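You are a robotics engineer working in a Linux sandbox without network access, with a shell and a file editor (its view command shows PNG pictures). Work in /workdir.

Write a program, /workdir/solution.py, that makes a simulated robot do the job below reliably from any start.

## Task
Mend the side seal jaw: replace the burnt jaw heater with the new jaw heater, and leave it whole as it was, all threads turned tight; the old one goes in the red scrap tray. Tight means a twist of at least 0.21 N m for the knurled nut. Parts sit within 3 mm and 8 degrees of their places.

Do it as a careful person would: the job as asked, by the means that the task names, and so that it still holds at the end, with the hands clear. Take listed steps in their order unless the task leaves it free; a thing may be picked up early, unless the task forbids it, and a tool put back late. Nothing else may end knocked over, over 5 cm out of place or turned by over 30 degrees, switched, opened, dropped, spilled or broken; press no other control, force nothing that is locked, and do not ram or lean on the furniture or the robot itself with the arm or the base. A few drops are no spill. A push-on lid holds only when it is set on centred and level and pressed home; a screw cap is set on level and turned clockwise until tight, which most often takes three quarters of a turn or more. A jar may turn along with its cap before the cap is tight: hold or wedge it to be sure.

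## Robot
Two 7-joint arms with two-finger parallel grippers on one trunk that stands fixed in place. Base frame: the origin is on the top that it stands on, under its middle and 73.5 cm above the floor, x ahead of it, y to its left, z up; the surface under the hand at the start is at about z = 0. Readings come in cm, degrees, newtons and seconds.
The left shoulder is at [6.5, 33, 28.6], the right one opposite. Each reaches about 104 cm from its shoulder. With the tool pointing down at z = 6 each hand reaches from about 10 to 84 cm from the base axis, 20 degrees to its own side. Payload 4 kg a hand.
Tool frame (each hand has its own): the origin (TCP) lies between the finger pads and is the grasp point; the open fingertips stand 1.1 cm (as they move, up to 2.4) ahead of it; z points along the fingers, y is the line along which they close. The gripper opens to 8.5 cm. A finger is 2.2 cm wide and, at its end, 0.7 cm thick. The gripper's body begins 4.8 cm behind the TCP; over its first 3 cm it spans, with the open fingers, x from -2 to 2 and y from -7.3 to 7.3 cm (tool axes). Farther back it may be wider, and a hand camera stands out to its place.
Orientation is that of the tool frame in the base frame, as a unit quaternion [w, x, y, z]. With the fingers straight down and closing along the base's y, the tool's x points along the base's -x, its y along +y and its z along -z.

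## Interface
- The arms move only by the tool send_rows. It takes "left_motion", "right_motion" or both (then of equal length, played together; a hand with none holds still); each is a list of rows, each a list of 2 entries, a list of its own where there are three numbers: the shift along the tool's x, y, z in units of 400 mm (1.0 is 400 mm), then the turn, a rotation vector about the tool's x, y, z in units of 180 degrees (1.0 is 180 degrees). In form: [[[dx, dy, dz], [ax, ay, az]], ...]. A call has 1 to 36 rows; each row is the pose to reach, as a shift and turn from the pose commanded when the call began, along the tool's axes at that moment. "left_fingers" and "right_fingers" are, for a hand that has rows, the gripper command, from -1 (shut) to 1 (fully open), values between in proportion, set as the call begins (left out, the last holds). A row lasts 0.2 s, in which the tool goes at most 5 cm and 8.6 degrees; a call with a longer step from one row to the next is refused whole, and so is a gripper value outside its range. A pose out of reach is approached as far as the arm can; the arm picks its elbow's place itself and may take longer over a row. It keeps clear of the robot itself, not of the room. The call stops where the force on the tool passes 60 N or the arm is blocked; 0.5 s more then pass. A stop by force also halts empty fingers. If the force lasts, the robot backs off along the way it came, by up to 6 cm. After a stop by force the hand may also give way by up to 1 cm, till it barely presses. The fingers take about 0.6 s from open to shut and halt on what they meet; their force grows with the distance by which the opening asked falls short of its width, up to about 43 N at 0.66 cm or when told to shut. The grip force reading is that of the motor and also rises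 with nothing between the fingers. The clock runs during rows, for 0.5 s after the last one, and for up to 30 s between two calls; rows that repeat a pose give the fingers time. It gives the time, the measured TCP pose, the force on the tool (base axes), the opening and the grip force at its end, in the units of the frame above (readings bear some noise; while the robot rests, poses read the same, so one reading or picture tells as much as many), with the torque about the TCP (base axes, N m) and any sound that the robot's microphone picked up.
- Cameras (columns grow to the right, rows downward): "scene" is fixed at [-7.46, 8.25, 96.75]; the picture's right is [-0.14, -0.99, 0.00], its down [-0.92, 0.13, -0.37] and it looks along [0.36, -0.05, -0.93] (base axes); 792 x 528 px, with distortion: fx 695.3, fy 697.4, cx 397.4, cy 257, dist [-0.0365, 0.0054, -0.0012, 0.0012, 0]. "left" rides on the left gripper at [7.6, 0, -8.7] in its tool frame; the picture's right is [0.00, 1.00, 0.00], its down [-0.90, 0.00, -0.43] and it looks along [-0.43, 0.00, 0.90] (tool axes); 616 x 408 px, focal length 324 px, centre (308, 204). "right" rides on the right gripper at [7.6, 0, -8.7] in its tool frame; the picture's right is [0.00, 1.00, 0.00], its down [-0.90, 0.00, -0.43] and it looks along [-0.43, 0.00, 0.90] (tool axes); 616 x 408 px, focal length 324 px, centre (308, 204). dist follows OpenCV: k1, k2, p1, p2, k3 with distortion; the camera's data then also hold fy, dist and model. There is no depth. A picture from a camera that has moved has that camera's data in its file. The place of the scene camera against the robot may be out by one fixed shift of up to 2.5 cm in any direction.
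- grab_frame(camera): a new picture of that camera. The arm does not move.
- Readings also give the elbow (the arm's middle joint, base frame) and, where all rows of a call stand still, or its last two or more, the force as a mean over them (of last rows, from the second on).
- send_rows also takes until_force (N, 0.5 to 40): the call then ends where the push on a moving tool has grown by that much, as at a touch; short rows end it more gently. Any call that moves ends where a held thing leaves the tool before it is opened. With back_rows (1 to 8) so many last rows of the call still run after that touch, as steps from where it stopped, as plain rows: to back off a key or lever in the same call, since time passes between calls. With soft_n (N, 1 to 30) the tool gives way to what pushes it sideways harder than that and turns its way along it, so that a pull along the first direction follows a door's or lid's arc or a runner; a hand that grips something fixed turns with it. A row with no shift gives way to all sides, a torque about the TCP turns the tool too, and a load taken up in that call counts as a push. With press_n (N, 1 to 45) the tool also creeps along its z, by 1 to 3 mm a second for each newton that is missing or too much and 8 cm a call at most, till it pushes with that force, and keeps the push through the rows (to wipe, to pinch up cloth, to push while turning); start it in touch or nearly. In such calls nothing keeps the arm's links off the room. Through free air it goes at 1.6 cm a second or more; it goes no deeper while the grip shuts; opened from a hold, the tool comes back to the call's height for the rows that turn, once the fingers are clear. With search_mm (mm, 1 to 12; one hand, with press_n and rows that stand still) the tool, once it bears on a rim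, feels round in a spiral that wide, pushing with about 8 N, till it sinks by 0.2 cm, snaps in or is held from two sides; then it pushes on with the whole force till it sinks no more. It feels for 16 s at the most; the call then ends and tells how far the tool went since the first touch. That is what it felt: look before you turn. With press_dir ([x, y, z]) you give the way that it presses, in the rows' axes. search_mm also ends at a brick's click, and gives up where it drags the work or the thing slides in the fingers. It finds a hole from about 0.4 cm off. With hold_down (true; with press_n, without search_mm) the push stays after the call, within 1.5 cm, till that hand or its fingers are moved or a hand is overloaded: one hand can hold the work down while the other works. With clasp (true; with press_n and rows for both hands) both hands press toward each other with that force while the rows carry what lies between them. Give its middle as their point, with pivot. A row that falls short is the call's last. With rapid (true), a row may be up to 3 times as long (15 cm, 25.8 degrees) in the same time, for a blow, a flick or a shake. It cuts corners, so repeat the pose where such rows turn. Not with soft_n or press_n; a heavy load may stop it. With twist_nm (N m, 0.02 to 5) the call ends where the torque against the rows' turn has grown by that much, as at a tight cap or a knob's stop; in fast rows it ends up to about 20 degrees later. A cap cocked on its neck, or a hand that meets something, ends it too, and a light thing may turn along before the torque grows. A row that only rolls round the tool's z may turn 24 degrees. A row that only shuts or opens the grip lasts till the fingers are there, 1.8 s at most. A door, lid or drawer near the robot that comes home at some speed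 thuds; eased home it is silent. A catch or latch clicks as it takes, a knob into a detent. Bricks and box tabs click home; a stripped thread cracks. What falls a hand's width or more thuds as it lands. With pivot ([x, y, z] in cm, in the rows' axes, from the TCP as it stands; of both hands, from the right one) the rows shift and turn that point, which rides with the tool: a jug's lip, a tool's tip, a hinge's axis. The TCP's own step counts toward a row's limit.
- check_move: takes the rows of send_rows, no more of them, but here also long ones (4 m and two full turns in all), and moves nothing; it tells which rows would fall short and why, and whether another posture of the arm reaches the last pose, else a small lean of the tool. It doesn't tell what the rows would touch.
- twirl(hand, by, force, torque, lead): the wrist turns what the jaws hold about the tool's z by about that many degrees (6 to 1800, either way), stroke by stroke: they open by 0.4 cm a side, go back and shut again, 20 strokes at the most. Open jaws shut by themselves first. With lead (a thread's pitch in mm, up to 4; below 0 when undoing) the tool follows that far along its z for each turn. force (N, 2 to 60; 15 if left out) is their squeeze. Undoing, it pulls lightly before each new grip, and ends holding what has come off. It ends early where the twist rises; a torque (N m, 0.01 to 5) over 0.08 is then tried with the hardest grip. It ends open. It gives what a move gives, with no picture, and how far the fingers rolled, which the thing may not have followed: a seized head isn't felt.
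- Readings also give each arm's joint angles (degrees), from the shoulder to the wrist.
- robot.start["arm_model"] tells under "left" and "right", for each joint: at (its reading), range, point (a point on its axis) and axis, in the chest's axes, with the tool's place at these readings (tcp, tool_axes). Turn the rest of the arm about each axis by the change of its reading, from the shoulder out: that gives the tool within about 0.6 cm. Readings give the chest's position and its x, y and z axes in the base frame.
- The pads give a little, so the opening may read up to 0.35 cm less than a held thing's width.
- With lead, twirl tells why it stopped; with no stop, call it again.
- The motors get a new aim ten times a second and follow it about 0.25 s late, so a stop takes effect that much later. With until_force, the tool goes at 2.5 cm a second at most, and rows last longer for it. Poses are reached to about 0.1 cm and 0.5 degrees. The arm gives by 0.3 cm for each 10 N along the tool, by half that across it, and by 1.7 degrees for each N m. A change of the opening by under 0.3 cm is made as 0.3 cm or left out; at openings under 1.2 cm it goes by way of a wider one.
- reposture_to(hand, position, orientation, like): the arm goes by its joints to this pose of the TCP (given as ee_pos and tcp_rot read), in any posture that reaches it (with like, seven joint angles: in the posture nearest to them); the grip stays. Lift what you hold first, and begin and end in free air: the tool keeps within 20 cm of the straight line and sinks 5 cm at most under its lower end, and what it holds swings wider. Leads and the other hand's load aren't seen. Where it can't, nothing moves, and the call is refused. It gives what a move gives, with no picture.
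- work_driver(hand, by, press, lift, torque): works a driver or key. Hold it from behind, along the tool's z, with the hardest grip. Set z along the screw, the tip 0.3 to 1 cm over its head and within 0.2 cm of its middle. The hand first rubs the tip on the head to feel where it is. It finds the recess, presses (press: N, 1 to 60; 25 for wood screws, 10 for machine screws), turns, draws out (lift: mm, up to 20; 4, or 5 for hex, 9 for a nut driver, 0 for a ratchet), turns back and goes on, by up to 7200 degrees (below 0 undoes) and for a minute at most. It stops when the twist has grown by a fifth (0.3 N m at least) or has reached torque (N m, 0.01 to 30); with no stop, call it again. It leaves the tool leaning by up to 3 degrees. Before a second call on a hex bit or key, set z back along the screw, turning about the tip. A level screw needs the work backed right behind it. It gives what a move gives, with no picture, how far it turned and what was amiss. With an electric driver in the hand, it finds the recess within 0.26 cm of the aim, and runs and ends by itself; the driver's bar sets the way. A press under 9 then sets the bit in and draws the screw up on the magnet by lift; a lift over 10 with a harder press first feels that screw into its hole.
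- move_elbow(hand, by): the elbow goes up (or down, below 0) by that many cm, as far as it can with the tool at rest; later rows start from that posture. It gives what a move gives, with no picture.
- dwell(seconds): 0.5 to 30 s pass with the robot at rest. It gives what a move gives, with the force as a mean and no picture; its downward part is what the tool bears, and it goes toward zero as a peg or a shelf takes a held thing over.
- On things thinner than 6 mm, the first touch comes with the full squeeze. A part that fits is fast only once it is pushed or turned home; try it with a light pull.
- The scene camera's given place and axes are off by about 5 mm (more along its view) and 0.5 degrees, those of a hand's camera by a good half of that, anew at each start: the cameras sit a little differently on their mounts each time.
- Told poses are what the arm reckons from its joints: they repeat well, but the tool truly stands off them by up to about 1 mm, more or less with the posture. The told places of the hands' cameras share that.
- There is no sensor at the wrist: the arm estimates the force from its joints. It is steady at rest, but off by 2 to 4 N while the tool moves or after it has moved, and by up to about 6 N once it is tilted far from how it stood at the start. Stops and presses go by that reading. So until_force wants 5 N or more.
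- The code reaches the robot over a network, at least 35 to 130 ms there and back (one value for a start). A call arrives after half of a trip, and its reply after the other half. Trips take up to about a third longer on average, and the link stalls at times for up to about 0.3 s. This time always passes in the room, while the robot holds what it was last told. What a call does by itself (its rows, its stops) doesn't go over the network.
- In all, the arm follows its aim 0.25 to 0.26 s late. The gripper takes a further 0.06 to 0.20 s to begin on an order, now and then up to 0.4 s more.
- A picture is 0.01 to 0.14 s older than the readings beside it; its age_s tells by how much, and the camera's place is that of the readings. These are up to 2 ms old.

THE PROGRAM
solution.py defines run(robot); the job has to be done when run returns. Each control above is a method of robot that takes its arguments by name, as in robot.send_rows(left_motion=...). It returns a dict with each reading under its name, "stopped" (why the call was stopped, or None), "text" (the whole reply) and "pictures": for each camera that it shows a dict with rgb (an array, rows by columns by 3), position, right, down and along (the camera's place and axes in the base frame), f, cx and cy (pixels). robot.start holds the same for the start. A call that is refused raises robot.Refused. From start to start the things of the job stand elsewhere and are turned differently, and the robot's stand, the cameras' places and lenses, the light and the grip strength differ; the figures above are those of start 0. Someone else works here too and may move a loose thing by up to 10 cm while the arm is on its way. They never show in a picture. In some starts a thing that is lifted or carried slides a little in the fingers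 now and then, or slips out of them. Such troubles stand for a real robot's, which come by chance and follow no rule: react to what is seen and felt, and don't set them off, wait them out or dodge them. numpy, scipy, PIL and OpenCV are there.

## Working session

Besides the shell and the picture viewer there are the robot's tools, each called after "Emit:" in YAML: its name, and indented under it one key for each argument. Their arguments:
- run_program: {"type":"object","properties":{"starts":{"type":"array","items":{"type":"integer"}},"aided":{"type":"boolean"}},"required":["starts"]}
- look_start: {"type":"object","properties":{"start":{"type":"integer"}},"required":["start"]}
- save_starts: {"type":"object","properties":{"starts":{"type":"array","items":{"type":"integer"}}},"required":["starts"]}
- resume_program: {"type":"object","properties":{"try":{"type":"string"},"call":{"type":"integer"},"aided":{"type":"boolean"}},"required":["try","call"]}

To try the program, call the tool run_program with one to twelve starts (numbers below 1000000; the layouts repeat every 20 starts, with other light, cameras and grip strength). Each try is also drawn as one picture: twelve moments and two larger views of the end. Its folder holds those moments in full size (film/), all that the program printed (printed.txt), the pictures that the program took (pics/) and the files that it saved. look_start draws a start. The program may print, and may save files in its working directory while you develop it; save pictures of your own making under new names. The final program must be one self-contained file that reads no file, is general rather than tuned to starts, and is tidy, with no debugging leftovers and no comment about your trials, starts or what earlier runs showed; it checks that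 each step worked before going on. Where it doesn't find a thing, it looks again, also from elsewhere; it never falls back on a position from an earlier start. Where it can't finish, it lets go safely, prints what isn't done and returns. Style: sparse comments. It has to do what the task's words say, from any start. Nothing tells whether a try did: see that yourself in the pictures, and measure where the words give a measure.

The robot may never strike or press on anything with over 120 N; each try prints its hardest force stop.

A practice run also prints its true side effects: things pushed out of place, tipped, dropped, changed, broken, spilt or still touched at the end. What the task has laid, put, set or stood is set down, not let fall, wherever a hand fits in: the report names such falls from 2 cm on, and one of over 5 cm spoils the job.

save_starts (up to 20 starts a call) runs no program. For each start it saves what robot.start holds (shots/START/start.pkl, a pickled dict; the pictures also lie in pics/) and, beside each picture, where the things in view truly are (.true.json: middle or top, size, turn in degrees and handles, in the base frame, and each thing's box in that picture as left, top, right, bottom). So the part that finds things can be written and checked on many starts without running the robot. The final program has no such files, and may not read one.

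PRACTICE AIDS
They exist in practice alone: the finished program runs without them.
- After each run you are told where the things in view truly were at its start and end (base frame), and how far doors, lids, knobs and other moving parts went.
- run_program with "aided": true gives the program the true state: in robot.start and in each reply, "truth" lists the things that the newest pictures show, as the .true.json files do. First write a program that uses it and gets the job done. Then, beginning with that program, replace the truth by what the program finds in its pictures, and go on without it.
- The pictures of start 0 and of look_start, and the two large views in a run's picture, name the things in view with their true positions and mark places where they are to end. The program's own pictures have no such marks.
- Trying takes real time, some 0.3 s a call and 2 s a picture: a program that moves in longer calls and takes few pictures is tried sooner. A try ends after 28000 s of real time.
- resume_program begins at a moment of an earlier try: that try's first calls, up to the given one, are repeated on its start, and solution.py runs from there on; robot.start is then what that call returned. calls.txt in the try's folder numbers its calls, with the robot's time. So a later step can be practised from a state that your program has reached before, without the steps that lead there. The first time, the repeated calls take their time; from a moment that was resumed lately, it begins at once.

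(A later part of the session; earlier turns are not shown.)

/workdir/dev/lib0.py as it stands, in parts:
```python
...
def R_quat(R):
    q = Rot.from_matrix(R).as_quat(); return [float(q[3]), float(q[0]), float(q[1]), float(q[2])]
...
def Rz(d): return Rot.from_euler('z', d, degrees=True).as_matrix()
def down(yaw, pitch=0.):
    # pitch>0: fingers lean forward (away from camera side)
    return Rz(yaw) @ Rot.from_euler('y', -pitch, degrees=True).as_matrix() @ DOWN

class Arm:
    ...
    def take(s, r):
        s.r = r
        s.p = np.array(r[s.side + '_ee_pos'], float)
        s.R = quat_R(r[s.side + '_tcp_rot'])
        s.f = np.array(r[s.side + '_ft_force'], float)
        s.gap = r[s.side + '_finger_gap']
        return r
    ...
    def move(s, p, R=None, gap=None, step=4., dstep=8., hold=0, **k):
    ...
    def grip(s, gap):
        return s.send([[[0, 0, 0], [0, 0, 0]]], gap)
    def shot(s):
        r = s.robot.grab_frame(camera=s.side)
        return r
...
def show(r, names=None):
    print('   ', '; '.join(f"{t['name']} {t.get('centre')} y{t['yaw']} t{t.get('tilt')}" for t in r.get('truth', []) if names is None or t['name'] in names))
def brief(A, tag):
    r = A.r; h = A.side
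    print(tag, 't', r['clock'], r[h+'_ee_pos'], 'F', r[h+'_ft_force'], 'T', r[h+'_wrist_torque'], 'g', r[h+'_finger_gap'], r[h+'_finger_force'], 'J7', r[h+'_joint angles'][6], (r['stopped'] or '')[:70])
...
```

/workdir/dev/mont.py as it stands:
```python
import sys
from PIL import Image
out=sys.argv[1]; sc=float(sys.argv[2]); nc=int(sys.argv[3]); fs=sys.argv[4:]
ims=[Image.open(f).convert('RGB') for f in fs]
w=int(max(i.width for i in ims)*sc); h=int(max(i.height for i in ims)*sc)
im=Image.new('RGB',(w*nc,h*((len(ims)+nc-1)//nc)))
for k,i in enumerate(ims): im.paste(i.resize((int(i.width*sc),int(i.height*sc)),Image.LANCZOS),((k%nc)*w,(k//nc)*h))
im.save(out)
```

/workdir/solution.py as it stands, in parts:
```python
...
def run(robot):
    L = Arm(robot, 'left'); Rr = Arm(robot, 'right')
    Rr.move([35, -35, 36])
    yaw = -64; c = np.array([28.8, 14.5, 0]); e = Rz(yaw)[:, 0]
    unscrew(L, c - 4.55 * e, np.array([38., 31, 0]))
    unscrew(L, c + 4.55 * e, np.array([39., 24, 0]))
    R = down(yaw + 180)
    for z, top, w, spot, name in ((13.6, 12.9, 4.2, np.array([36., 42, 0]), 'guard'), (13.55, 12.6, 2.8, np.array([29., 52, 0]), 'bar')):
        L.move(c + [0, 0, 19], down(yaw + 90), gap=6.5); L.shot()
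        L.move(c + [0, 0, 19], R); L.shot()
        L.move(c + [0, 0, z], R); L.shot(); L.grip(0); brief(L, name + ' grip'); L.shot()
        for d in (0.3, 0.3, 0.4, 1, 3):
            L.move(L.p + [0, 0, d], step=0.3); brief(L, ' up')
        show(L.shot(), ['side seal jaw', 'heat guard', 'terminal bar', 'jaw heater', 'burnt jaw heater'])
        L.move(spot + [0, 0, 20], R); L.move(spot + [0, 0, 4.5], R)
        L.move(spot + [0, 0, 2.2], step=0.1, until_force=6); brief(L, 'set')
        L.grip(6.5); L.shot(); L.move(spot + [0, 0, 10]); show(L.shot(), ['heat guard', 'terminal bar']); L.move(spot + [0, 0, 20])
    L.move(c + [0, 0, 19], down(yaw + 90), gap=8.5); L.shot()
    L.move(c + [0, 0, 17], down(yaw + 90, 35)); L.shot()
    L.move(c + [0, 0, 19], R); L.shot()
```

Emit:
run_program:
  starts: [0]
  aided: true

```text
start 0: the program ran to its end; ended at 298 s after 125 calls; force stops 0; side effects: none; picture: runs/005_start0/film.png
truly, at the start (base frame, cm): side seal jaw middle [28.8, 14.5, 7.2], turned -64.0 degrees; jaw heater middle [43.1, -14.4, 5.0], turned -121.0 degrees; heat guard middle [28.8, 14.5, 11.5], turned -64.0 degrees; knurled nut middle [26.8, 18.6, 13.7], turned -64.0 degrees; knurled nut middle [30.8, 10.4, 13.7], turned -64.0 degrees; red scrap tray top [25.5, -22.0, 0.4], turned -90.0 degrees; leaflet middle [54.7, 15.5, 13.3], turned -89.0 degrees; heater holder middle [39.6, -20.1, 1.7], turned -121.0 degrees
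truly, at the end (base frame, cm): side seal jaw middle [28.8, 14.5, 7.2], turned -64.0 degrees; jaw heater middle [43.1, -14.4, 5.0], turned -121.0 degrees; heat guard middle [28.8, 14.5, 11.6], turned -64.0 degrees; knurled nut middle [38.0, 31.1, 0.8], turned 86.0 degrees; knurled nut middle [39.0, 24.0, 0.8], turned 86.0 degrees; red scrap tray top [25.5, -22.0, 0.4], turned -90.0 degrees; leaflet middle [54.7, 15.5, 13.3], turned -89.0 degrees; heater holder middle [39.6, -20.1, 1.7], turned -121.0 degrees; scrap tray middle [25.5, -22.0, 2.5], turned -90.0 degrees
t 162.5 [30.87, 10.5, 15.87] F [-0.3, 1.5, -0.2] T [-0.11, -0.09, -0.13] g 3.6 0.1 J7 -41.7 
turn t 198.0 [30.76, 10.37, 16.15] F [-0.3, -1.9, -0.8] T [-0.02, -0.07, 0.04] g 2.8 42.1 J7 -175.4 
pull t 199.1 [30.76, 10.41, 16.56] F [0.2, -1.5, -2.4] T [-0.13, -0.08, -0.26] g 2.8 41.9 J7 -175.5 
    knurled nut [38.0, 31.1, 0.8] y86.0 t0; knurled nut [30.8, 10.4, 14.8] y104.0 t1
pull t 200.3 [30.79, 10.69, 18.59] F [0.3, 0.5, -2.0] T [0.05, 0.04, -0.19] g 2.8 41.0 J7 -175.4 
set t 208.2 [39.02, 23.99, 2.58] F [-0.3, 1.7, 2.1] T [-0.11, -0.1, 0.05] g 2.8 41.4 J7 -137.0 stopped in row 18 (left hand): the force on the tool changed by as muc
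guard grip t 217.2 [28.83, 14.7, 18.95] F [1.0, 1.5, 0.0] T [-0.13, 0.03, 0.08] g 0.0 32.7 J7 -175.4 
 up t 218.2 [28.82, 14.66, 19.31] F [0.8, 1.4, -1.3] T [-0.2, 0.16, -0.07] g 0.0 32.4 J7 -175.5 
 up t 219.1 [28.81, 14.69, 19.56] F [0.3, 1.6, -1.7] T [-0.15, 0.04, -0.11] g 0.0 32.7 J7 -175.6 
 up t 220.2 [28.81, 14.8, 19.96] F [0.3, 0.9, -1.9] T [-0.15, -0.08, 0.02] g 0.0 32.7 J7 -175.5 
 up t 221.7 [28.7, 14.89, 21.0] F [0.8, 1.1, -1.6] T [-0.1, 0.2, -0.25] g 0.0 32.3 J7 -175.1 
 up t 222.5 [28.7, 14.9, 20.99] F [0.8, 1.0, -1.5] T [-0.09, 0.22, -0.25] g 0.0 32.6 J7 -175.1 
    side seal jaw [28.8, 14.5, 7.2] y-64.0 t0; jaw heater [43.1, -14.4, 5.0] y-121.0 t0; heat guard [28.8, 14.5, 11.6] y-64.0 t0
set t 261.1 [36.0, 41.96, 2.4] F [0.2, 1.3, 0.9] T [-0.15, -0.12, 0.03] g 0.0 32.4 J7 -174.4 stopped in row 20 (left hand): the force on the tool changed by as muc
    heat guard [28.8, 14.5, 11.6] y-64.0 t0
bar grip t 270.7 [28.87, 14.72, 19.03] F [-0.2, 0.6, 1.0] T [-0.04, -0.13, -0.02] g 0.0 31.8 J7 -175.2 
 up t 271.7 [28.85, 14.7, 19.27] F [-0.4, 0.8, 0.0] T [-0.25, -0.04, -0.12] g 0.0 31.9 J7 -175.2 
 up t 272.6 [28.85, 14.7, 19.6] F [-0.3, 1.1, -0.3] T [0.01, 0.01, 0.03] g 0.0 31.9 J7 -175.3 
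 up t 273.7 [28.85, 14.83, 19.97] F [-0.8, 0.3, -0.5] T [0.11, -0.11, 0.02] g 0.0 31.6 J7 -175.2 
 up t 275.2 [28.8, 14.93, 20.92] F [-0.4, -0.1, -0.9] T [-0.02, -0.03, -0.12] g 0.0 31.7 J7 -175.2 
 up t 275.9 [28.79, 14.93, 20.91] F [-0.4, -0.1, -0.8] T [-0.04, -0.05, -0.12] g 0.0 31.6 J7 -175.2 
    side seal jaw [28.8, 14.5, 7.2] y-64.0 t0; jaw heater [43.1, -14.4, 5.0] y-121.0 t0; heat guard [28.8, 14.5, 11.6] y-64.0 t0
set t 286.8 [28.97, 52.02, 2.39] F [0.1, -0.2, 2.4] T [0.01, -0.07, 0.22] g 0.0 31.7 J7 -168.9 stopped in row 23 (left hand): the force on the tool changed by as muc
    heat guard [28.8, 14.5, 11.6] y-64.0 t0
```

```bash
cd /workdir; head -22 runs/005_start0/printed.txt | cut -c1-200; ls runs/005_start0/pics/*.png | tr '\n' ' '
```

```text
turn t 11.4 [26.69, 18.58, 15.62] F [-3.5, 2.1, 0.2] T [-0.03, -0.25, 0.04] g 2.76 38.1 J7 -18.5 
back t 15.6 [26.83, 18.58, 15.59] F [-0.9, 0.8, 0.4] T [-0.09, -0.02, 0.1] g 3.68 0.2 J7 134.1 
turn t 54.4 [26.71, 18.6, 15.9] F [-4.6, 2.9, 3.3] T [0.04, -0.19, -0.05] g 2.84 42.0 J7 -86.9 
back t 59.0 [26.83, 18.57, 15.86] F [-0.8, 0.8, 1.5] T [-0.02, -0.11, -0.21] g 3.6 0.1 J7 76.7 
turn t 96.5 [26.78, 18.64, 16.21] F [-0.9, 1.1, -0.4] T [-0.15, -0.01, -0.02] g 2.8 41.8 J7 -94.1 
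pull t 97.7 [26.82, 18.61, 16.67] F [-0.8, 1.3, -1.5] T [-0.16, -0.11, -0.15] g 2.8 42.3 J7 -94.0 
    knurled nut [26.8, 18.6, 14.9] y-53.0 t0; knurled nut [30.8, 10.3, 13.7] y-64.0 t0
pull t 99.0 [26.86, 18.62, 19.66] F [-1.0, 0.7, -1.2] T [-0.22, -0.33, -0.17] g 2.8 41.7 J7 -94.2 
set t 110.0 [38.05, 31.02, 2.56] F [-1.0, 1.0, 1.8] T [-0.12, 0.02, 0.11] g 2.8 41.8 J7 -140.6 stopped in row 18 (left hand): the force on the tool changed by as muc
turn t 119.6 [30.8, 10.34, 15.47] F [-0.6, -1.8, 1.0] T [-0.15, -0.11, -0.07] g 2.76 33.7 J7 -175.5 
back t 123.4 [30.83, 10.44, 15.52] F [0.5, 1.9, -0.3] T [-0.25, 0.13, 0.0] g 3.64 0.1 J7 -41.5 
turn t 158.3 [30.73, 10.31, 15.88] F [-4.2, -2.4, 3.8] T [-0.08, -0.13, -0.12] g 2.84 42.0 J7 -175.2 
back t 162.5 [30.87, 10.5, 15.87] F [-0.3, 1.5, -0.2] T [-0.11, -0.09, -0.13] g 3.6 0.1 J7 -41.7 
turn t 198.0 [30.76, 10.37, 16.15] F [-0.3, -1.9, -0.8] T [-0.02, -0.07, 0.04] g 2.8 42.1 J7 -175.4 
pull t 199.1 [30.76, 10.41, 16.56] F [0.2, -1.5, -2.4] T [-0.13, -0.08, -0.26] g 2.8 41.9 J7 -175.5 
    knurled nut [38.0, 31.1, 0.8] y86.0 t0; knurled nut [30.8, 10.4, 14.8] y104.0 t1
pull t 200.3 [30.79, 10.69, 18.59] F [0.3, 0.5, -2.0] T [0.05, 0.04, -0.19] g 2.8 41.0 J7 -175.4 
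set t 208.2 [39.02, 23.99, 2.58] F [-0.3, 1.7, 2.1] T [-0.11, -0.1, 0.05] g 2.8 41.4 J7 -137.0 stopped in row 18 (left hand): the force on the tool changed by as muc
guard grip t 217.2 [28.83, 14.7, 18.95] F [1.0, 1.5, 0.0] T [-0.13, 0.03, 0.08] g 0.0 32.7 J7 -175.4 
 up t 218.2 [28.82, 14.66, 19.31] F [0.8, 1.4, -1.3] T [-0.2, 0.16, -0.07] g 0.0 32.4 J7 -175.5 
 up t 219.1 [28.81, 14.69, 19.56] F [0.3, 1.6, -1.7] T [-0.15, 0.04, -0.11] g 0.0 32.7 J7 -175.6 
 up t 220.2 [28.81, 14.8, 19.96] F [0.3, 0.9, -1.9] T [-0.15, -0.08, 0.02] g 0.0 32.7 J7 -175.5 
runs/005_start0/pics/000_left.png runs/005_start0/pics/000_right.png runs/005_start0/pics/000_scene.png runs/005_start0/pics/038_left.png runs/005_start0/pics/040_left.png runs/005_start0/pics/047_left.png runs/005_start0/pics/049_left.png runs/005_start0/pics/084_left.png runs/005_start0/pics/086_left.png runs/005_start0/pics/092_left.png runs/005_start0/pics/094_left.png runs/005_start0/pics/098_left.png runs/005_start0/pics/100_left.png runs/005_start0/pics/102_left.png runs/005_start0/pics/104_left.png runs/005_start0/pics/110_left.png runs/005_start0/pics/122_left.png runs/005_start0/pics/124_left.png runs/005_start0/pics/127_left.png runs/005_start0/pics/129_left.png runs/005_start0/pics/131_left.png runs/005_start0/pics/134_left.png runs/005_start0/pics/140_left.png runs/005_start0/pics/146_left.png runs/005_start0/pics/148_left.png runs/005_start0/pics/151_left.png runs/005_start0/pics/153_left.png runs/005_start0/pics/155_left.png 
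```

```bash
cd /workdir; awk '$2>206 && $2<218' runs/005_start0/calls.txt | tr '\n' ';'; python3 - <<'EOF'
import pickle, numpy as np
from scipy.spatial.transform import Rotation as Rot
np.set_printoptions(precision=2,suppress=True,linewidth=150)
for st in (0,5):
  s=pickle.load(open(f'shots/{st}/start.pkl','rb'))
  for side in ('left','right'):
    m=s['arm_model'][side]
    def fk(q,pts=False):
        T=np.eye(4); out=[]
        for a,p,d in zip(m['axis'],m['point'],np.array(q)-m['at']):
            out.append((T[:3,:3]@p+T[:3,3],T[:3,:3]@a))
            R=Rot.from_rotvec(np.array(a)/np.linalg.norm(a)*d,degrees=True).as_matrix()
            A=np.eye(4);A[:3,:3]=R;A[:3,3]=p-R@p;T=T@A
        return T[:3,:3]@m['tcp']+T[:3,3]+s['chest position'],T[:3,:3]@np.array(m['tool_axes']).T,out
    p,R,o=fk([0]*7); print(side,p,R.ravel())
    if st==0:
        for a in o: print('   ',a[0]+s['chest position'],a[1])
        print(fk([45.2, 5.1, 11.5, 132.1, -1.5, 42.9, -94.9])[:2], fk([0,20,0,90,0,70,0])[:2])
EOF
```

```text
66 208.2 s send_rows;67 209.8 s send_rows;68 209.9 s grab_frame;69 210.8 s send_rows;70 210.9 s grab_frame;71 212.0 s send_rows;72 213.4 s send_rows;73 213.4 s grab_frame;74 214.8 s send_rows;75 214.8 s grab_frame;76 215.6 s send_rows;77 215.6 s grab_frame;78 217.2 s send_rows;79 217.2 s grab_frame;left [  6.03  32.88 133.06] [-1. -0.  0.  0. -1.  0.  0.  0.  1.]
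    [ 6.01 33.01 15.76] [ 0.  0. -1.]
    [ 6.01 33.55 28.59] [0. 1. 0.]
    [ 6.01 34.18 49.63] [-0. -0.  1.]
    [ 6.01 33.55 70.67] [ 0.  1. -0.]
    [ 6.02 32.91 91.51] [0. 0. 1.]
    [  6.02  32.89 102.11] [-0.  1. -0.]
    [  6.02  32.88 118.86] [0. 0. 1.]
(array([26.77, 18.54, 16.51]), array([[ 0.47,  0.89,  0.  ],
       [ 0.89, -0.47, -0.  ],
       [-0.  ,  0.  , -1.  ]])) (array([49.94, 32.88, 26.43]), array([[ 1.,  0., -0.],
       [ 0., -1.,  0.],
       [-0., -0., -1.]]))
right [  6.01 -32.86 133.06] [-1.  0.  0. -0. -1.  0.  0.  0.  1.]
    [  6.01 -32.99  15.76] [0. 0. 1.]
    [  6.01 -33.52  28.59] [-0.  1.  0.]
    [  6.01 -34.17  49.63] [ 0.  0. -1.]
    [  6.   -33.53  70.67] [-0.  1.  0.]
    [  6.   -32.89  91.52] [ 0.  0. -1.]
    [  6.   -32.87 102.11] [-0.  1. -0.]
    [  6.   -32.86 118.86] [-0. -0. -1.]
(array([ 26.77, -18.52,  16.5 ]), array([[ 0.47, -0.89,  0.  ],
       [-0.89, -0.47,  0.  ],
       [-0.  , -0.  , -1.  ]])) (array([ 49.94, -32.85,  26.43]), array([[ 1., -0., -0.],
       [-0., -1.,  0.],
       [-0., -0., -1.]]))
left [  6.    32.86 133.03] [-1.  0. -0. -0. -1.  0. -0.  0.  1.]
right [  6.02 -32.87 133.03] [-1. -0.  0.  0. -1. -0.  0. -0.  1.]
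```

```bash
cd /workdir; cat >> dev/lib0.py <<'EOF'
def plain_posture(side, p, R):
    sg = 1 if side == 'left' else -1
    w = np.array(p, float) - 30.95 * R[:, 2] - [6., 33 * sg, 28.6]
    az = np.arctan2(w[1], w[0]); d = np.linalg.norm(w)
    q4 = np.arccos(np.clip((d * d - 42.08 ** 2 - 31.43 ** 2) / (2 * 42.08 * 31.43), -1, 1))
    q2 = np.arctan2(np.hypot(w[0], w[1]), w[2]) - np.arctan2(31.43 * np.sin(q4), 42.08 + 31.43 * np.cos(q4))
    M = (Rot.from_euler('ZY', [az, q2 + q4]).inv() * Rot.from_matrix(R @ np.diag([-1., -1, 1]))).as_euler('ZYZ')
    return np.degrees([-sg * az, q2, 0, q4, sg * M[0], M[1], sg * M[2]])
def repose(A, p, R):
    q = plain_posture(A.side, p, R)
    r = A.take(A.robot.reposture_to(hand=A.side, position=[float(v) for v in p], orientation=R_quat(R), like=[float(v) for v in q]))
    print('repose', np.round(q), r[A.side + '_joint angles'], r['clock'])
def J(A, tag): print(tag, A.r['clock'], A.r[A.side + '_joint angles'], A.r['stopped'])
EOF
cat > dev/e5.py <<'EOF'
def run(robot):
    L = Arm(robot, 'left'); Rr = Arm(robot, 'right')
    yaw = -64; c = np.array([28.8, 14.5, 0]); e = Rz(yaw)[:, 0]
    R = down(yaw + 180)
    L.move(L.p + [0, 0, 6]); J(L, 'start')
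    repose(L, c + [0, 0, 26], R)
    for z, top, w, spot, name in ((13.6, 12.9, 4.2, np.array([36., 42, 0]), 'guard'), (13.55, 12.6, 2.8, np.array([29., 52, 0]), 'bar')):
        L.move(c + [0, 0, 19], down(yaw + 270), gap=6.5); L.shot(); J(L, 'side')
        L.move(c + [0, 0, 19], R); L.shot(); J(L, 'end')
        L.move(c + [0, 0, z], R); L.shot(); L.grip(0); brief(L, name + ' grip'); L.shot(); J(L, 'grip')
        for d in (0.3, 0.3, 0.4, 1, 3):
            L.move(L.p + [0, 0, d], step=0.3); brief(L, ' up')
        show(L.shot(), ['side seal jaw', 'heat guard', 'terminal bar', 'jaw heater', 'burnt jaw heater'])
        L.move(spot + [0, 0, 20], down(180)); L.move(spot + [0, 0, 4.5])
        L.move(spot + [0, 0, 2.2], step=0.1, until_force=6); brief(L, 'set'); J(L, 'set')
        L.grip(6.5); L.shot(); L.move(spot + [0, 0, 10]); show(L.shot(), ['heat guard', 'terminal bar']); L.move(spot + [0, 0, 20])
    L.move(c + [0, 0, 19], down(yaw + 270), gap=8.5); L.shot()
    L.move(c + [0, 0, 17], down(yaw + 270, 35)); L.shot(); J(L, 'tilt')
    L.move(c + [0, 0, 19], R); L.shot(); J(L, 'end')
EOF
cat dev/lib0.py dev/e5.py > solution.py
```

```text
(no output)
```

Emit:
resume_program:
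  try: "005_start0"
  call: 71
  aided: true

```text
start 0: the program ran to its end; ended at 286 s after 52 calls; force stops 0; side effects: none; picture: runs/006_start0/film.png
truly, at the start (base frame, cm): side seal jaw middle [28.8, 14.5, 7.2], turned -64.0 degrees; jaw heater middle [43.1, -14.4, 5.0], turned -121.0 degrees; heat guard middle [28.8, 14.5, 11.5], turned -64.0 degrees; knurled nut middle [26.8, 18.6, 13.7], turned -64.0 degrees; knurled nut middle [30.8, 10.4, 13.7], turned -64.0 degrees; red scrap tray top [25.5, -22.0, 0.4], turned -90.0 degrees; leaflet middle [54.7, 15.5, 13.3], turned -89.0 degrees; heater holder middle [39.6, -20.1, 1.7], turned -121.0 degrees
truly, at the end (base frame, cm): side seal jaw middle [28.8, 14.5, 7.2], turned -64.0 degrees; jaw heater middle [43.1, -14.4, 5.0], turned -121.0 degrees; jaw heater middle [29.7, 12.6, 7.2], turned -64.0 degrees; heat probe middle [28.8, 14.5, 7.9], turned -64.0 degrees; terminal bar middle [29.1, 52.0, 0.8], turned 0.0 degrees; heat guard middle [36.2, 42.0, 1.4], turned 0.0 degrees; knurled nut middle [38.0, 31.1, 0.8], turned 86.0 degrees; knurled nut middle [39.0, 24.0, 0.8], turned 86.0 degrees; burnt jaw heater middle [27.9, 16.4, 7.2], turned -64.0 degrees; red scrap tray top [25.5, -22.0, 0.4], turned -90.0 degrees; leaflet middle [54.7, 15.5, 13.3], turned -89.0 degrees; heater holder middle [39.6, -20.1, 1.7], turned -121.0 degrees; scrap tray middle [25.5, -22.0, 2.5], turned -90.0 degrees
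4.22] F [-0.2, 0.6, -1.2] T [-0.11, -0.18, -0.19] g 4.2 42.3 J7 26.9 
 up t 234.2 [28.79, 14.53, 14.6] F [0.0, 0.6, -1.5] T [0.04, -0.08, 0.0] g 4.2 43.0 J7 26.8 
 up t 235.5 [28.77, 14.56, 15.65] F [-0.9, 1.0, -2.0] T [-0.07, -0.13, 0.0] g 4.2 42.6 J7 26.7 
 up t 238.1 [28.77, 14.58, 18.63] F [-0.6, 0.2, -0.9] T [-0.12, -0.1, -0.16] g 4.2 43.1 J7 26.2 
    side seal jaw [28.8, 14.5, 7.2] y-64.0 t0; jaw heater [43.1, -14.4, 5.0] y-121.0 t0; terminal bar [28.8, 14.5, 11.8] y-64.0 t0; heat guard [28.8, 14.5, 16.5] y-64.0 t0
set t 245.7 [36.11, 42.07, 3.82] F [-0.9, 0.8, 0.0] T [0.0, -0.17, -0.03] g 4.2 42.8 J7 43.4 stopped in row 10 (left hand): the force on the tool changed by as muc
set 245.7 [-4.5, 31.4, 16.5, 131.5, -25.9, 19.9, 43.4] stopped in row 10 (left hand): the force on the tool changed by as much as was asked; the commanded pose now lies on the row's line, as far along as the tool got
    heat guard [36.2, 42.0, 1.4] y0.0 t0
side 251.9 [45.1, 7.1, 7.4, 123.0, -1.4, 49.8, -63.0] None
end 255.7 [35.7, 7.6, -3.9, 122.8, 0.9, 49.7, 23.9] None
bar grip t 257.9 [28.83, 14.5, 13.54] F [-0.8, 2.3, 2.5] T [-0.35, -0.41, 0.15] g 2.8 42.9 J7 26.0 
grip 257.9 [38.7, 14.0, 0.3, 128.4, -0.6, 37.5, 26.0] None
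 up t 258.9 [28.81, 14.51, 13.76] F [0.1, 1.7, 0.1] T [-0.25, -0.11, -0.13] g 2.8 42.5 J7 25.9 
 up t 259.8 [28.82, 14.54, 14.13] F [0.1, 1.2, -0.4] T [-0.15, -0.07, -0.25] g 2.8 43.0 J7 25.9 
 up t 260.8 [28.81, 14.52, 14.53] F [0.2, 1.4, -1.0] T [-0.27, 0.16, -0.07] g 2.8 43.0 J7 25.9 
 up t 262.1 [28.86, 14.51, 15.52] F [-0.1, 0.8, -0.9] T [-0.3, -0.03, -0.21] g 2.8 42.9 J7 25.9 
 up t 264.7 [28.88, 14.46, 18.54] F [0.8, 1.2, -1.5] T [-0.21, 0.2, -0.18] g 2.8 42.9 J7 25.7 
    side seal jaw [28.8, 14.5, 7.2] y-64.0 t0; jaw heater [43.1, -14.4, 5.0] y-121.0 t0; jaw heater [29.7, 12.6, 7.2] y-64.0 t0; terminal bar [28.9, 14.4, 16.8] y-64.0 t0; heat guard [36.2, 42.0, 1.4] y0.0 t0
set t 275.4 [29.07, 52.04, 2.61] F [-0.9, 0.6, 0.9] T [-0.09, -0.18, -0.09] g 2.8 42.7 J7 75.3 stopped in row 24 (left hand): the force on the tool changed by as muc
set 275.4 [-26.3, 32.9, 17.5, 134.8, -35.2, 16.0, 75.3] stopped in row 24 (left hand): the force on the tool changed by as much as was asked; the commanded pose now lies on the row's line, as far along as the tool got
    terminal bar [29.1, 52.0, 0.8] y0.0 t0; heat guard [36.2, 42.0, 1.4] y0.0 t0
tilt 283.1 [13.6, 27.3, -2.0, 111.2, -23.1, 70.2, -28.1] None
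end 286.1 [21.7, 8.7, -19.4, 122.0, 3.8, 50.3, 20.7] None
```

```bash
cd /workdir; head -12 runs/006_start0/printed.txt | cut -c1-200; P=runs/006_start0/pics; F=($(ls $P/*_left.png)); echo ${#F[@]} ${F[@]##*/};  python3 dev/mont.py pics/b.png 1 3 ${F[@]: -17:9}; python3 dev/mont.py pics/c.png 1 3 ${F[@]: -8}
```

```text
start 213.1 [69.9, 57.2, 118.5, 108.8, -49.0, 101.7, -148.5] None
repose [ 39.   1.   0. 114.   0.  64.  25.] [46.3, 1.4, 7.9, 114.5, -0.4, 64.4, 25.8] 222.6
side 225.6 [48.9, 7.1, 10.9, 123.5, -1.3, 49.3, -63.5] None
end 228.6 [38.3, 7.4, -0.2, 122.9, -0.3, 49.8, 25.9] None
guard grip t 231.3 [28.79, 14.54, 13.65] F [-0.9, 1.2, 0.6] T [-0.19, -0.12, -0.09] g 4.2 42.6 J7 27.0 
grip 231.3 [40.9, 13.8, 2.9, 128.4, -1.6, 37.9, 27.0] None
 up t 232.3 [28.77, 14.53, 13.91] F [-0.6, 0.9, -1.2] T [-0.1, 0.0, 0.02] g 4.2 41.9 J7 27.0 
 up t 233.2 [28.77, 14.55, 14.22] F [-0.2, 0.6, -1.2] T [-0.11, -0.18, -0.19] g 4.2 42.3 J7 26.9 
 up t 234.2 [28.79, 14.53, 14.6] F [0.0, 0.6, -1.5] T [0.04, -0.08, 0.0] g 4.2 43.0 J7 26.8 
 up t 235.5 [28.77, 14.56, 15.65] F [-0.9, 1.0, -2.0] T [-0.07, -0.13, 0.0] g 4.2 42.6 J7 26.7 
 up t 238.1 [28.77, 14.58, 18.63] F [-0.6, 0.2, -0.9] T [-0.12, -0.1, -0.16] g 4.2 43.1 J7 26.2 
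    side seal jaw [28.8, 14.5, 7.2] y-64.0 t0; jaw heater [43.1, -14.4, 5.0] y-121.0 t0; terminal bar [28.8, 14.5, 11.8] y-64.0 t0; heat guard [28.8, 14.5, 16.5] y-64.0 t0
17 102_left.png 104_left.png 106_left.png 108_left.png 115_left.png 120_left.png 122_left.png 126_left.png 128_left.png 130_left.png 132_left.png 138_left.png 144_left.png 146_left.png 149_left.png 152_left.png 154_left.png
```

View /workdir/pics/b.png

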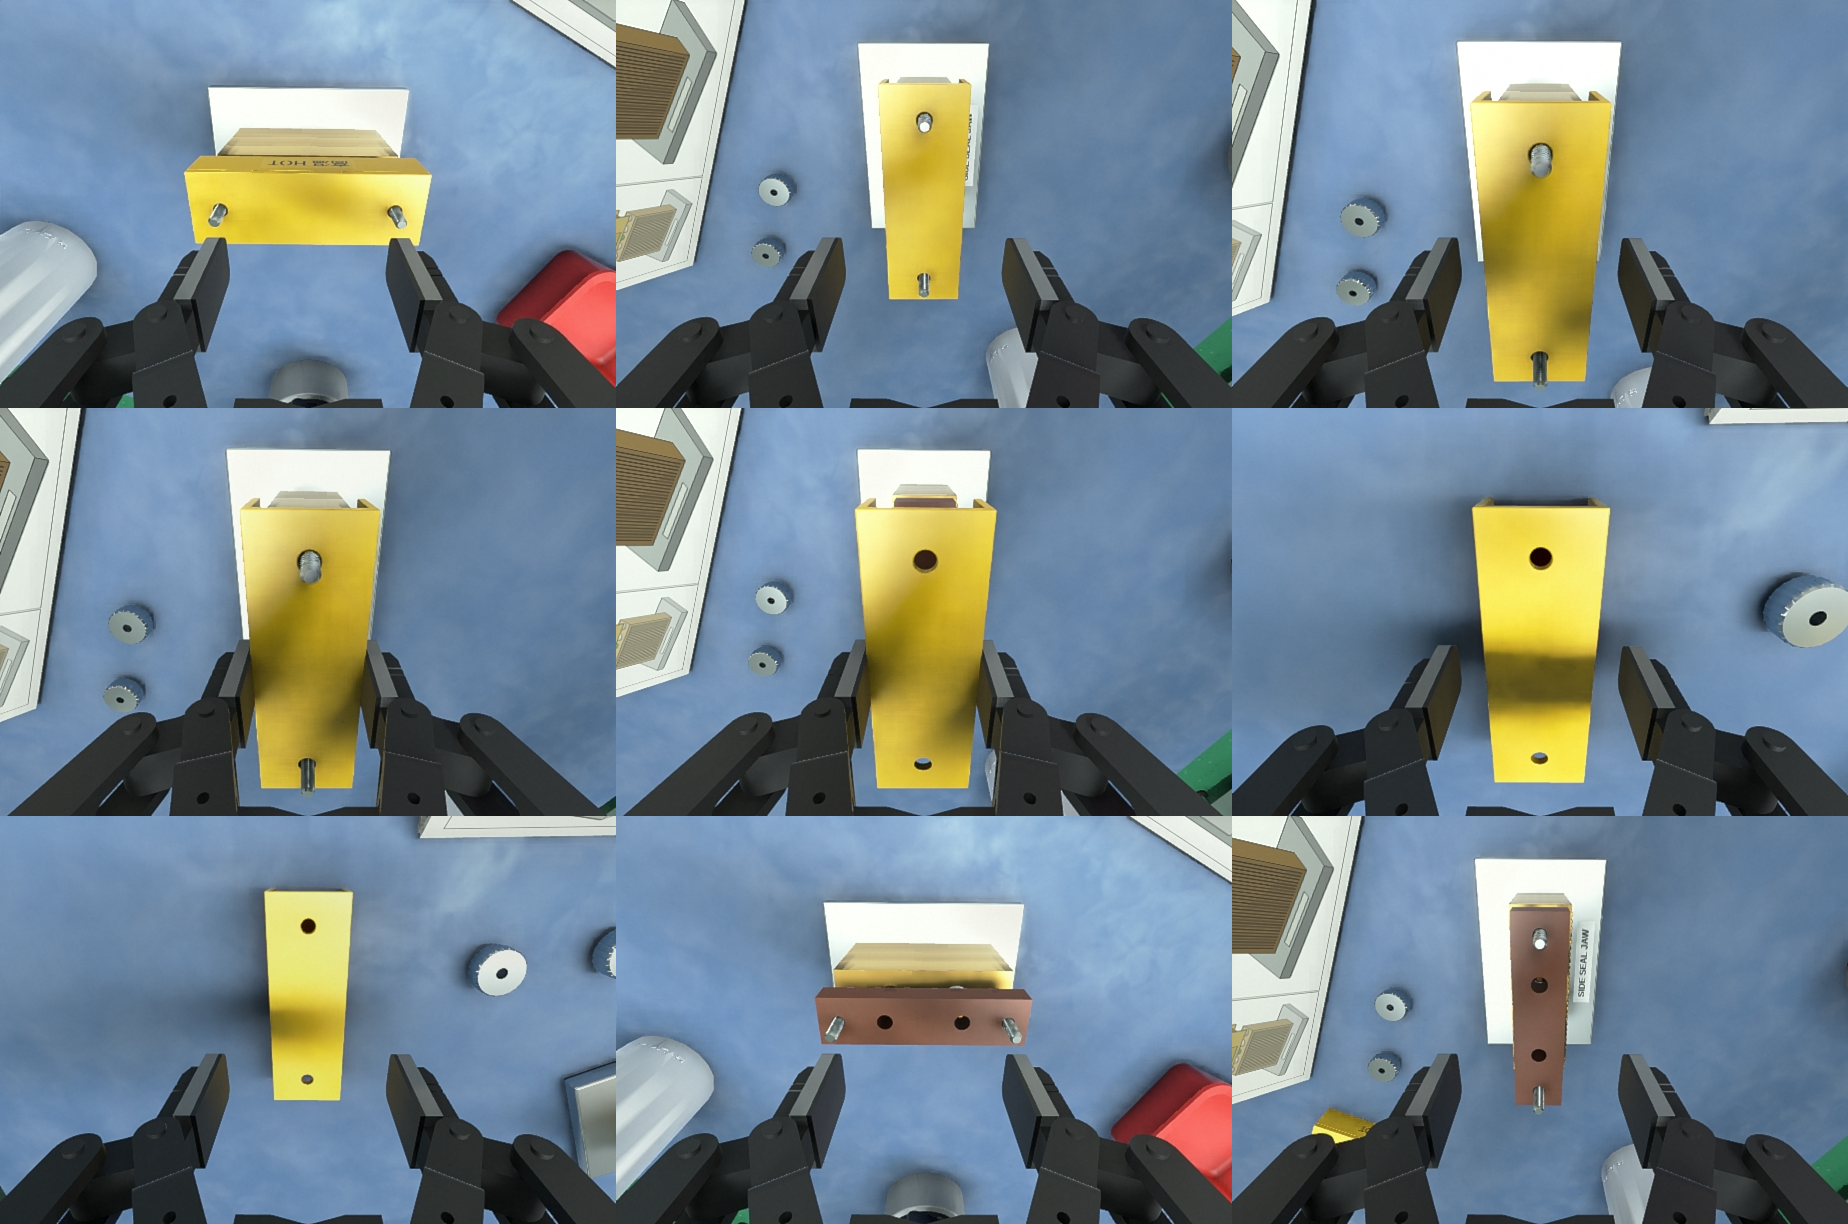

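View /workdir/pics/c.png

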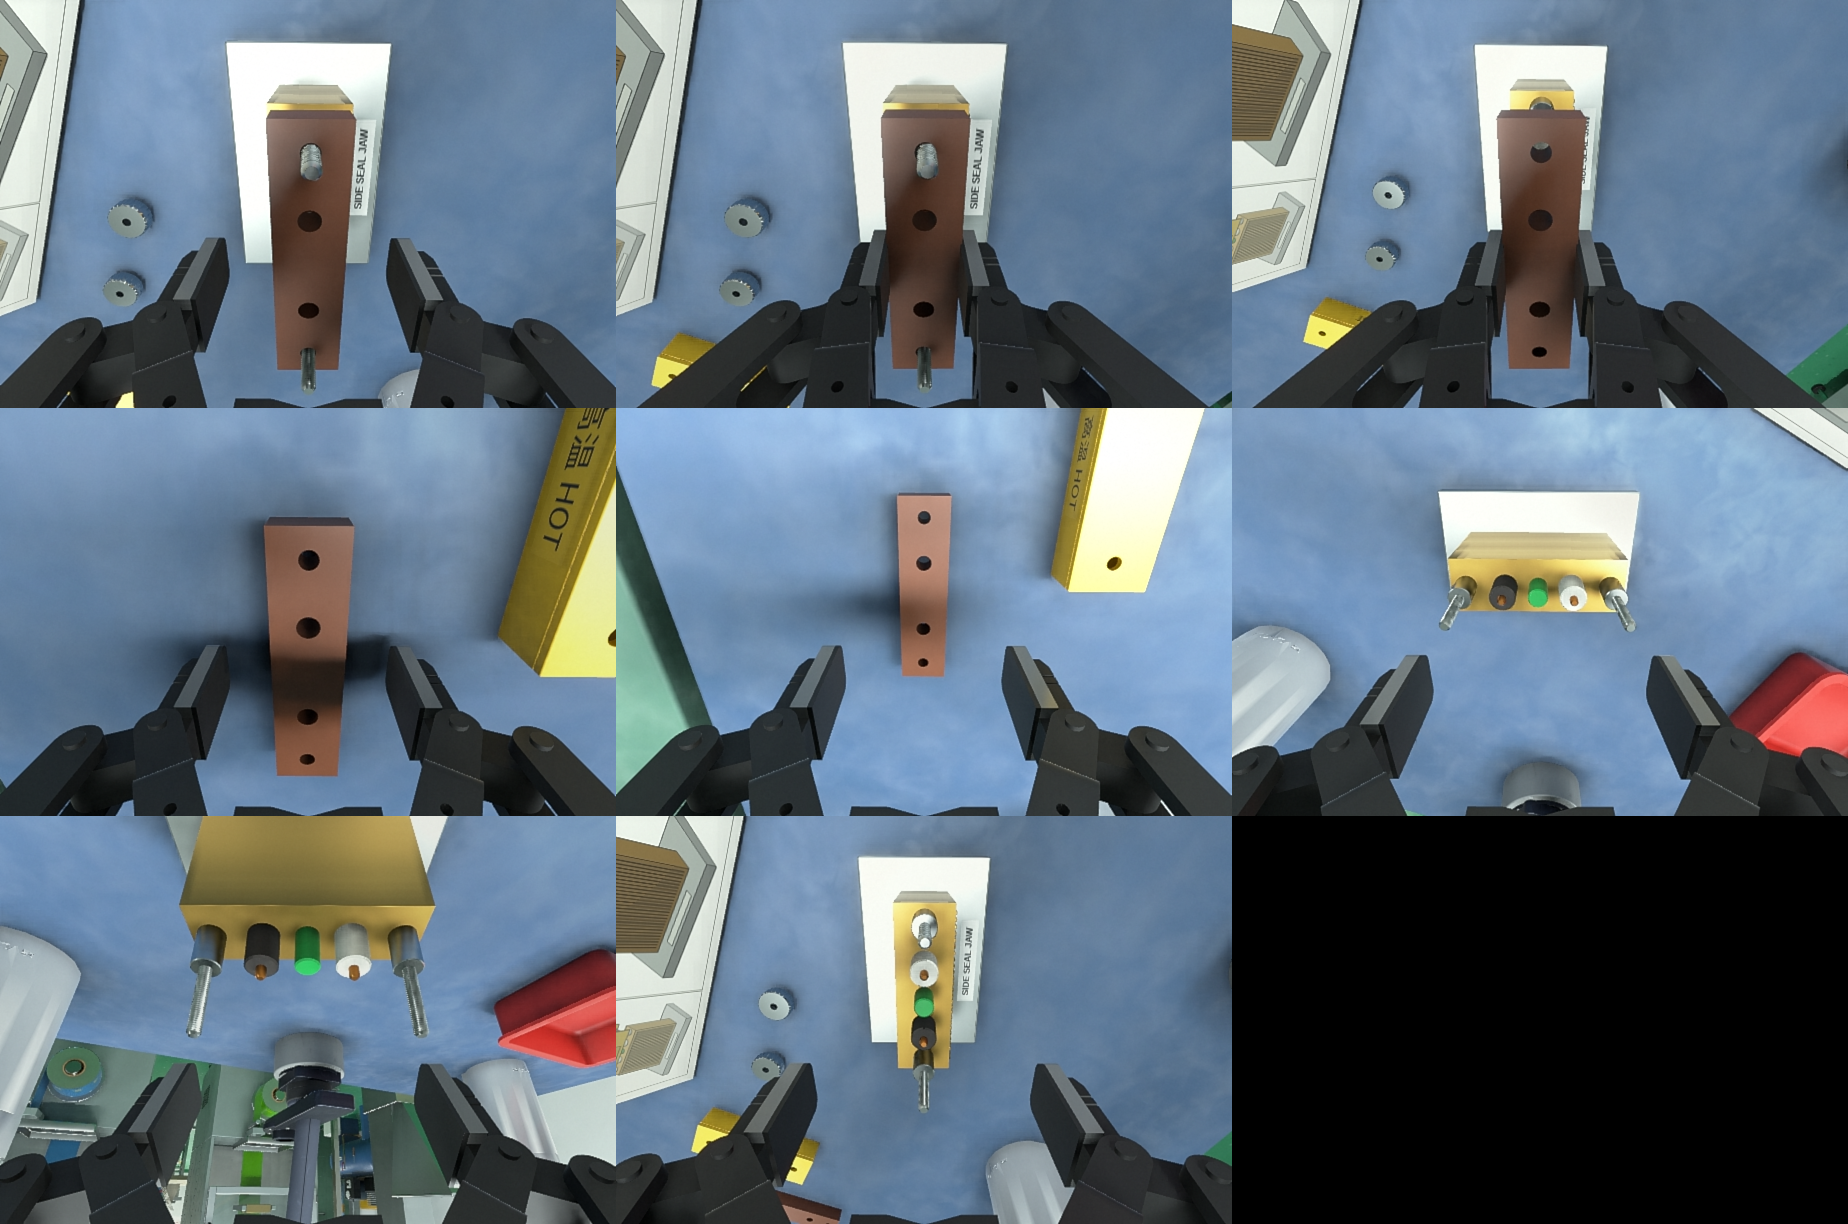

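```bash
cd /workdir; tail -1 runs/006_start0/calls.txt; cat > dev/e6.py <<'EOF'
H = ['side seal jaw', 'jaw heater', 'burnt jaw heater', 'heater holder', 'scrap tray']
def run(robot):
    L = Arm(robot, 'left'); Rr = Arm(robot, 'right')
    yaw = -64; c = np.array([28.8, 14.5, 0]); e = Rz(yaw)[:, 0]
    b = c - 2.1 * e + [0, 0, 10.0]
    R = down(yaw + 180, -40)
    p = b - 1.3 * R[:, 2]
    L.move(p - 6 * R[:, 2], R, gap=3.0); L.shot(); J(L, 'pre')
    L.move(p, R, step=1.5); brief(L, 'at'); L.grip(0); brief(L, 'grip'); L.shot()
    for d in (0.3, 0.7, 2, 4.5):
        L.move(L.p + [0, 0, d], R, step=0.5); brief(L, ' up')
    show(L.shot(), H)
    L.move(L.p + [0, 0, 6], R)
    L.move([30, -10, 24], down(90, -40)); J(L, 'way')
    R = down(90, 30); L.move([25.5, -24.5, 16], R); J(L, 'tray'); show(L.shot(), H)
    L.move([25.5, -24.5, 7], R); L.move([25.5, -24.5, 2], R, step=0.15, until_force=5); brief(L, 'set'); show(L.shot(), H)
    L.grip(2.6); L.move(L.p + [0, 0, 12]); show(L.shot(), H)
    n = np.array([43.1, -14.4, 0]); R = down(yaw + 180)
    L.move(n + [0, 0, 18], R, gap=3.5); L.shot(); J(L, 'holder')
    L.move(n + [0, 0, 9.5], R, step=2); L.grip(0); brief(L, 'grip'); L.shot()
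    for d in (0.5, 3, 9):
        L.move(L.p + [0, 0, d], R, step=1); brief(L, ' up')
    show(L.shot(), H)
    L.move([b[0], b[1], 24], R); L.shot(); L.move([b[0], b[1], 18.6], R); show(L.shot(), H); brief(L, 'over')
    L.move([b[0], b[1], 16.5], R, step=0.1, until_force=6); brief(L, 'in'); L.shot()
    L.move([b[0], b[1], 11.3], R, step=0.3, until_force=8); brief(L, 'in'); show(L.shot(), H)
    L.grip(3); L.move(L.p + [0, 0, 8]); show(L.shot(), H)
EOF
cat dev/lib0.py dev/e6.py > solution.py
```

```text
123 286.1 s grab_frame
```

Emit:
resume_program:
  try: "006_start0"
  call: 123
  aided: true

```text
start 0: the program did not end by itself; ended at 25043 s after 21591 calls; force stops 0; side effects: none; picture: runs/007_start0/film.png
truly, at the start (base frame, cm): side seal jaw middle [28.8, 14.5, 7.2], turned -64.0 degrees; jaw heater middle [43.1, -14.4, 5.0], turned -121.0 degrees; heat guard middle [28.8, 14.5, 11.5], turned -64.0 degrees; knurled nut middle [26.8, 18.6, 13.7], turned -64.0 degrees; knurled nut middle [30.8, 10.4, 13.7], turned -64.0 degrees; red scrap tray top [25.5, -22.0, 0.4], turned -90.0 degrees; leaflet middle [54.7, 15.5, 13.3], turned -89.0 degrees; heater holder middle [39.6, -20.1, 1.7], turned -121.0 degrees
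truly, at the end (base frame, cm): side seal jaw middle [28.8, 14.5, 7.2], turned -64.0 degrees; jaw heater middle [43.1, -14.4, 5.0], turned -121.0 degrees; terminal bar middle [27.9, 35.2, 0.8], turned -35.0 degrees; heat guard middle [35.9, 41.5, 1.4], turned -2.0 degrees; knurled nut middle [38.0, 31.1, 0.8], turned 86.0 degrees; knurled nut middle [39.0, 24.0, 0.8], turned 86.0 degrees; red scrap tray top [25.5, -22.0, 0.4], turned -90.0 degrees; scrap tray middle [25.5, -22.0, 2.5], turned -90.0 degrees; heater holder middle [39.6, -20.1, 1.7], turned -121.0 degrees
pre 282.9 [11.5, -9.4, -20.0, 145.1, -31.8, 30.4, 65.6] None
at t 284.1 [22.28, 13.95, 18.36] F [-1.0, -0.3, 1.0] T [0.13, -0.12, 0.03] g 3.0 0.2 J7 72.4 
grip t 285.2 [22.27, 13.95, 18.36] F [-1.0, -0.1, 1.0] T [0.14, -0.15, 0.01] g 0.0 34.7 J7 72.4 
 up t 286.2 [22.28, 13.96, 18.36] F [-0.9, -0.7, 0.8] T [0.2, -0.28, 0.04] g 0.0 34.6 J7 80.0 
 up t 287.2 [22.36, 13.91, 18.44] F [-1.5, -0.4, 0.3] T [0.03, -0.21, 0.05] g 0.0 34.1 J7 88.5 
 up t 288.0 [22.35, 13.94, 18.42] F [-1.3, -0.5, 0.5] T [0.18, -0.27, -0.14] g 0.0 34.8 J7 94.5 
 up t 289.0 [22.48, 13.78, 19.08] F [-1.5, -0.4, 0.4] T [0.05, -0.14, 0.02] g 0.0 34.8 J7 107.4 
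    side seal jaw [28.8, 14.5, 7.2] y-64.0 t0; jaw heater [43.1, -14.4, 5.0] y-121.0 t0; jaw heater [29.7, 12.6, 7.2] y-64.0 t0; burnt jaw heater [27.9, 16.4, 7.2] y-64.0 t0; heater holder [39.6, -20.1, 1.7] y-121.0 t0; scrap tray [25.5, -22.0, 2.5] y-90.0 t0
way 292.0 [-84.4, -36.6, -97.8, 117.5, -83.1, 73.9, 111.7] None
tray 294.2 [-89.5, -66.4, -101.9, 47.9, -55.4, 105.9, 48.1] None
    side seal jaw [28.8, 14.5, 7.2] y-64.0 t0; jaw heater [43.1, -14.4, 5.0] y-121.0 t0; scrap tray [25.5, -22.0, 2.5] y-90.0 t0; heater holder [39.6, -20.1, 1.7] y-121.0 t0
```

```bash
cd /workdir; tail -3 runs/007_start0/calls.txt; du -sh runs/*; sed -n 1,25p runs/007_start0/calls.txt | tr '\n' ';'
```

```text
21712 25040.5 s send_rows
21713 25041.7 s send_rows
21714 25042.8 s send_rows
8.4M	runs/002_start0
6.7M	runs/003_start0
7.6M	runs/004_start0
13M	runs/005_start0
9.3M	runs/006_start0
6.0M	runs/007_start0
1 4.5 s send_rows;2 6.2 s send_rows;3 7.1 s send_rows;4 11.4 s send_rows;5 15.6 s send_rows;6 19.9 s send_rows;7 24.1 s send_rows;8 28.3 s send_rows;9 32.7 s send_rows;10 37.1 s send_rows;11 41.3 s send_rows;12 45.7 s send_rows;13 49.9 s send_rows;14 54.4 s send_rows;15 59.0 s send_rows;16 63.1 s send_rows;17 67.2 s send_rows;18 71.4 s send_rows;19 75.5 s send_rows;20 79.8 s send_rows;21 83.9 s send_rows;22 88.2 s send_rows;23 92.2 s send_rows;24 96.5 s send_rows;25 97.7 s send_rows;
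```

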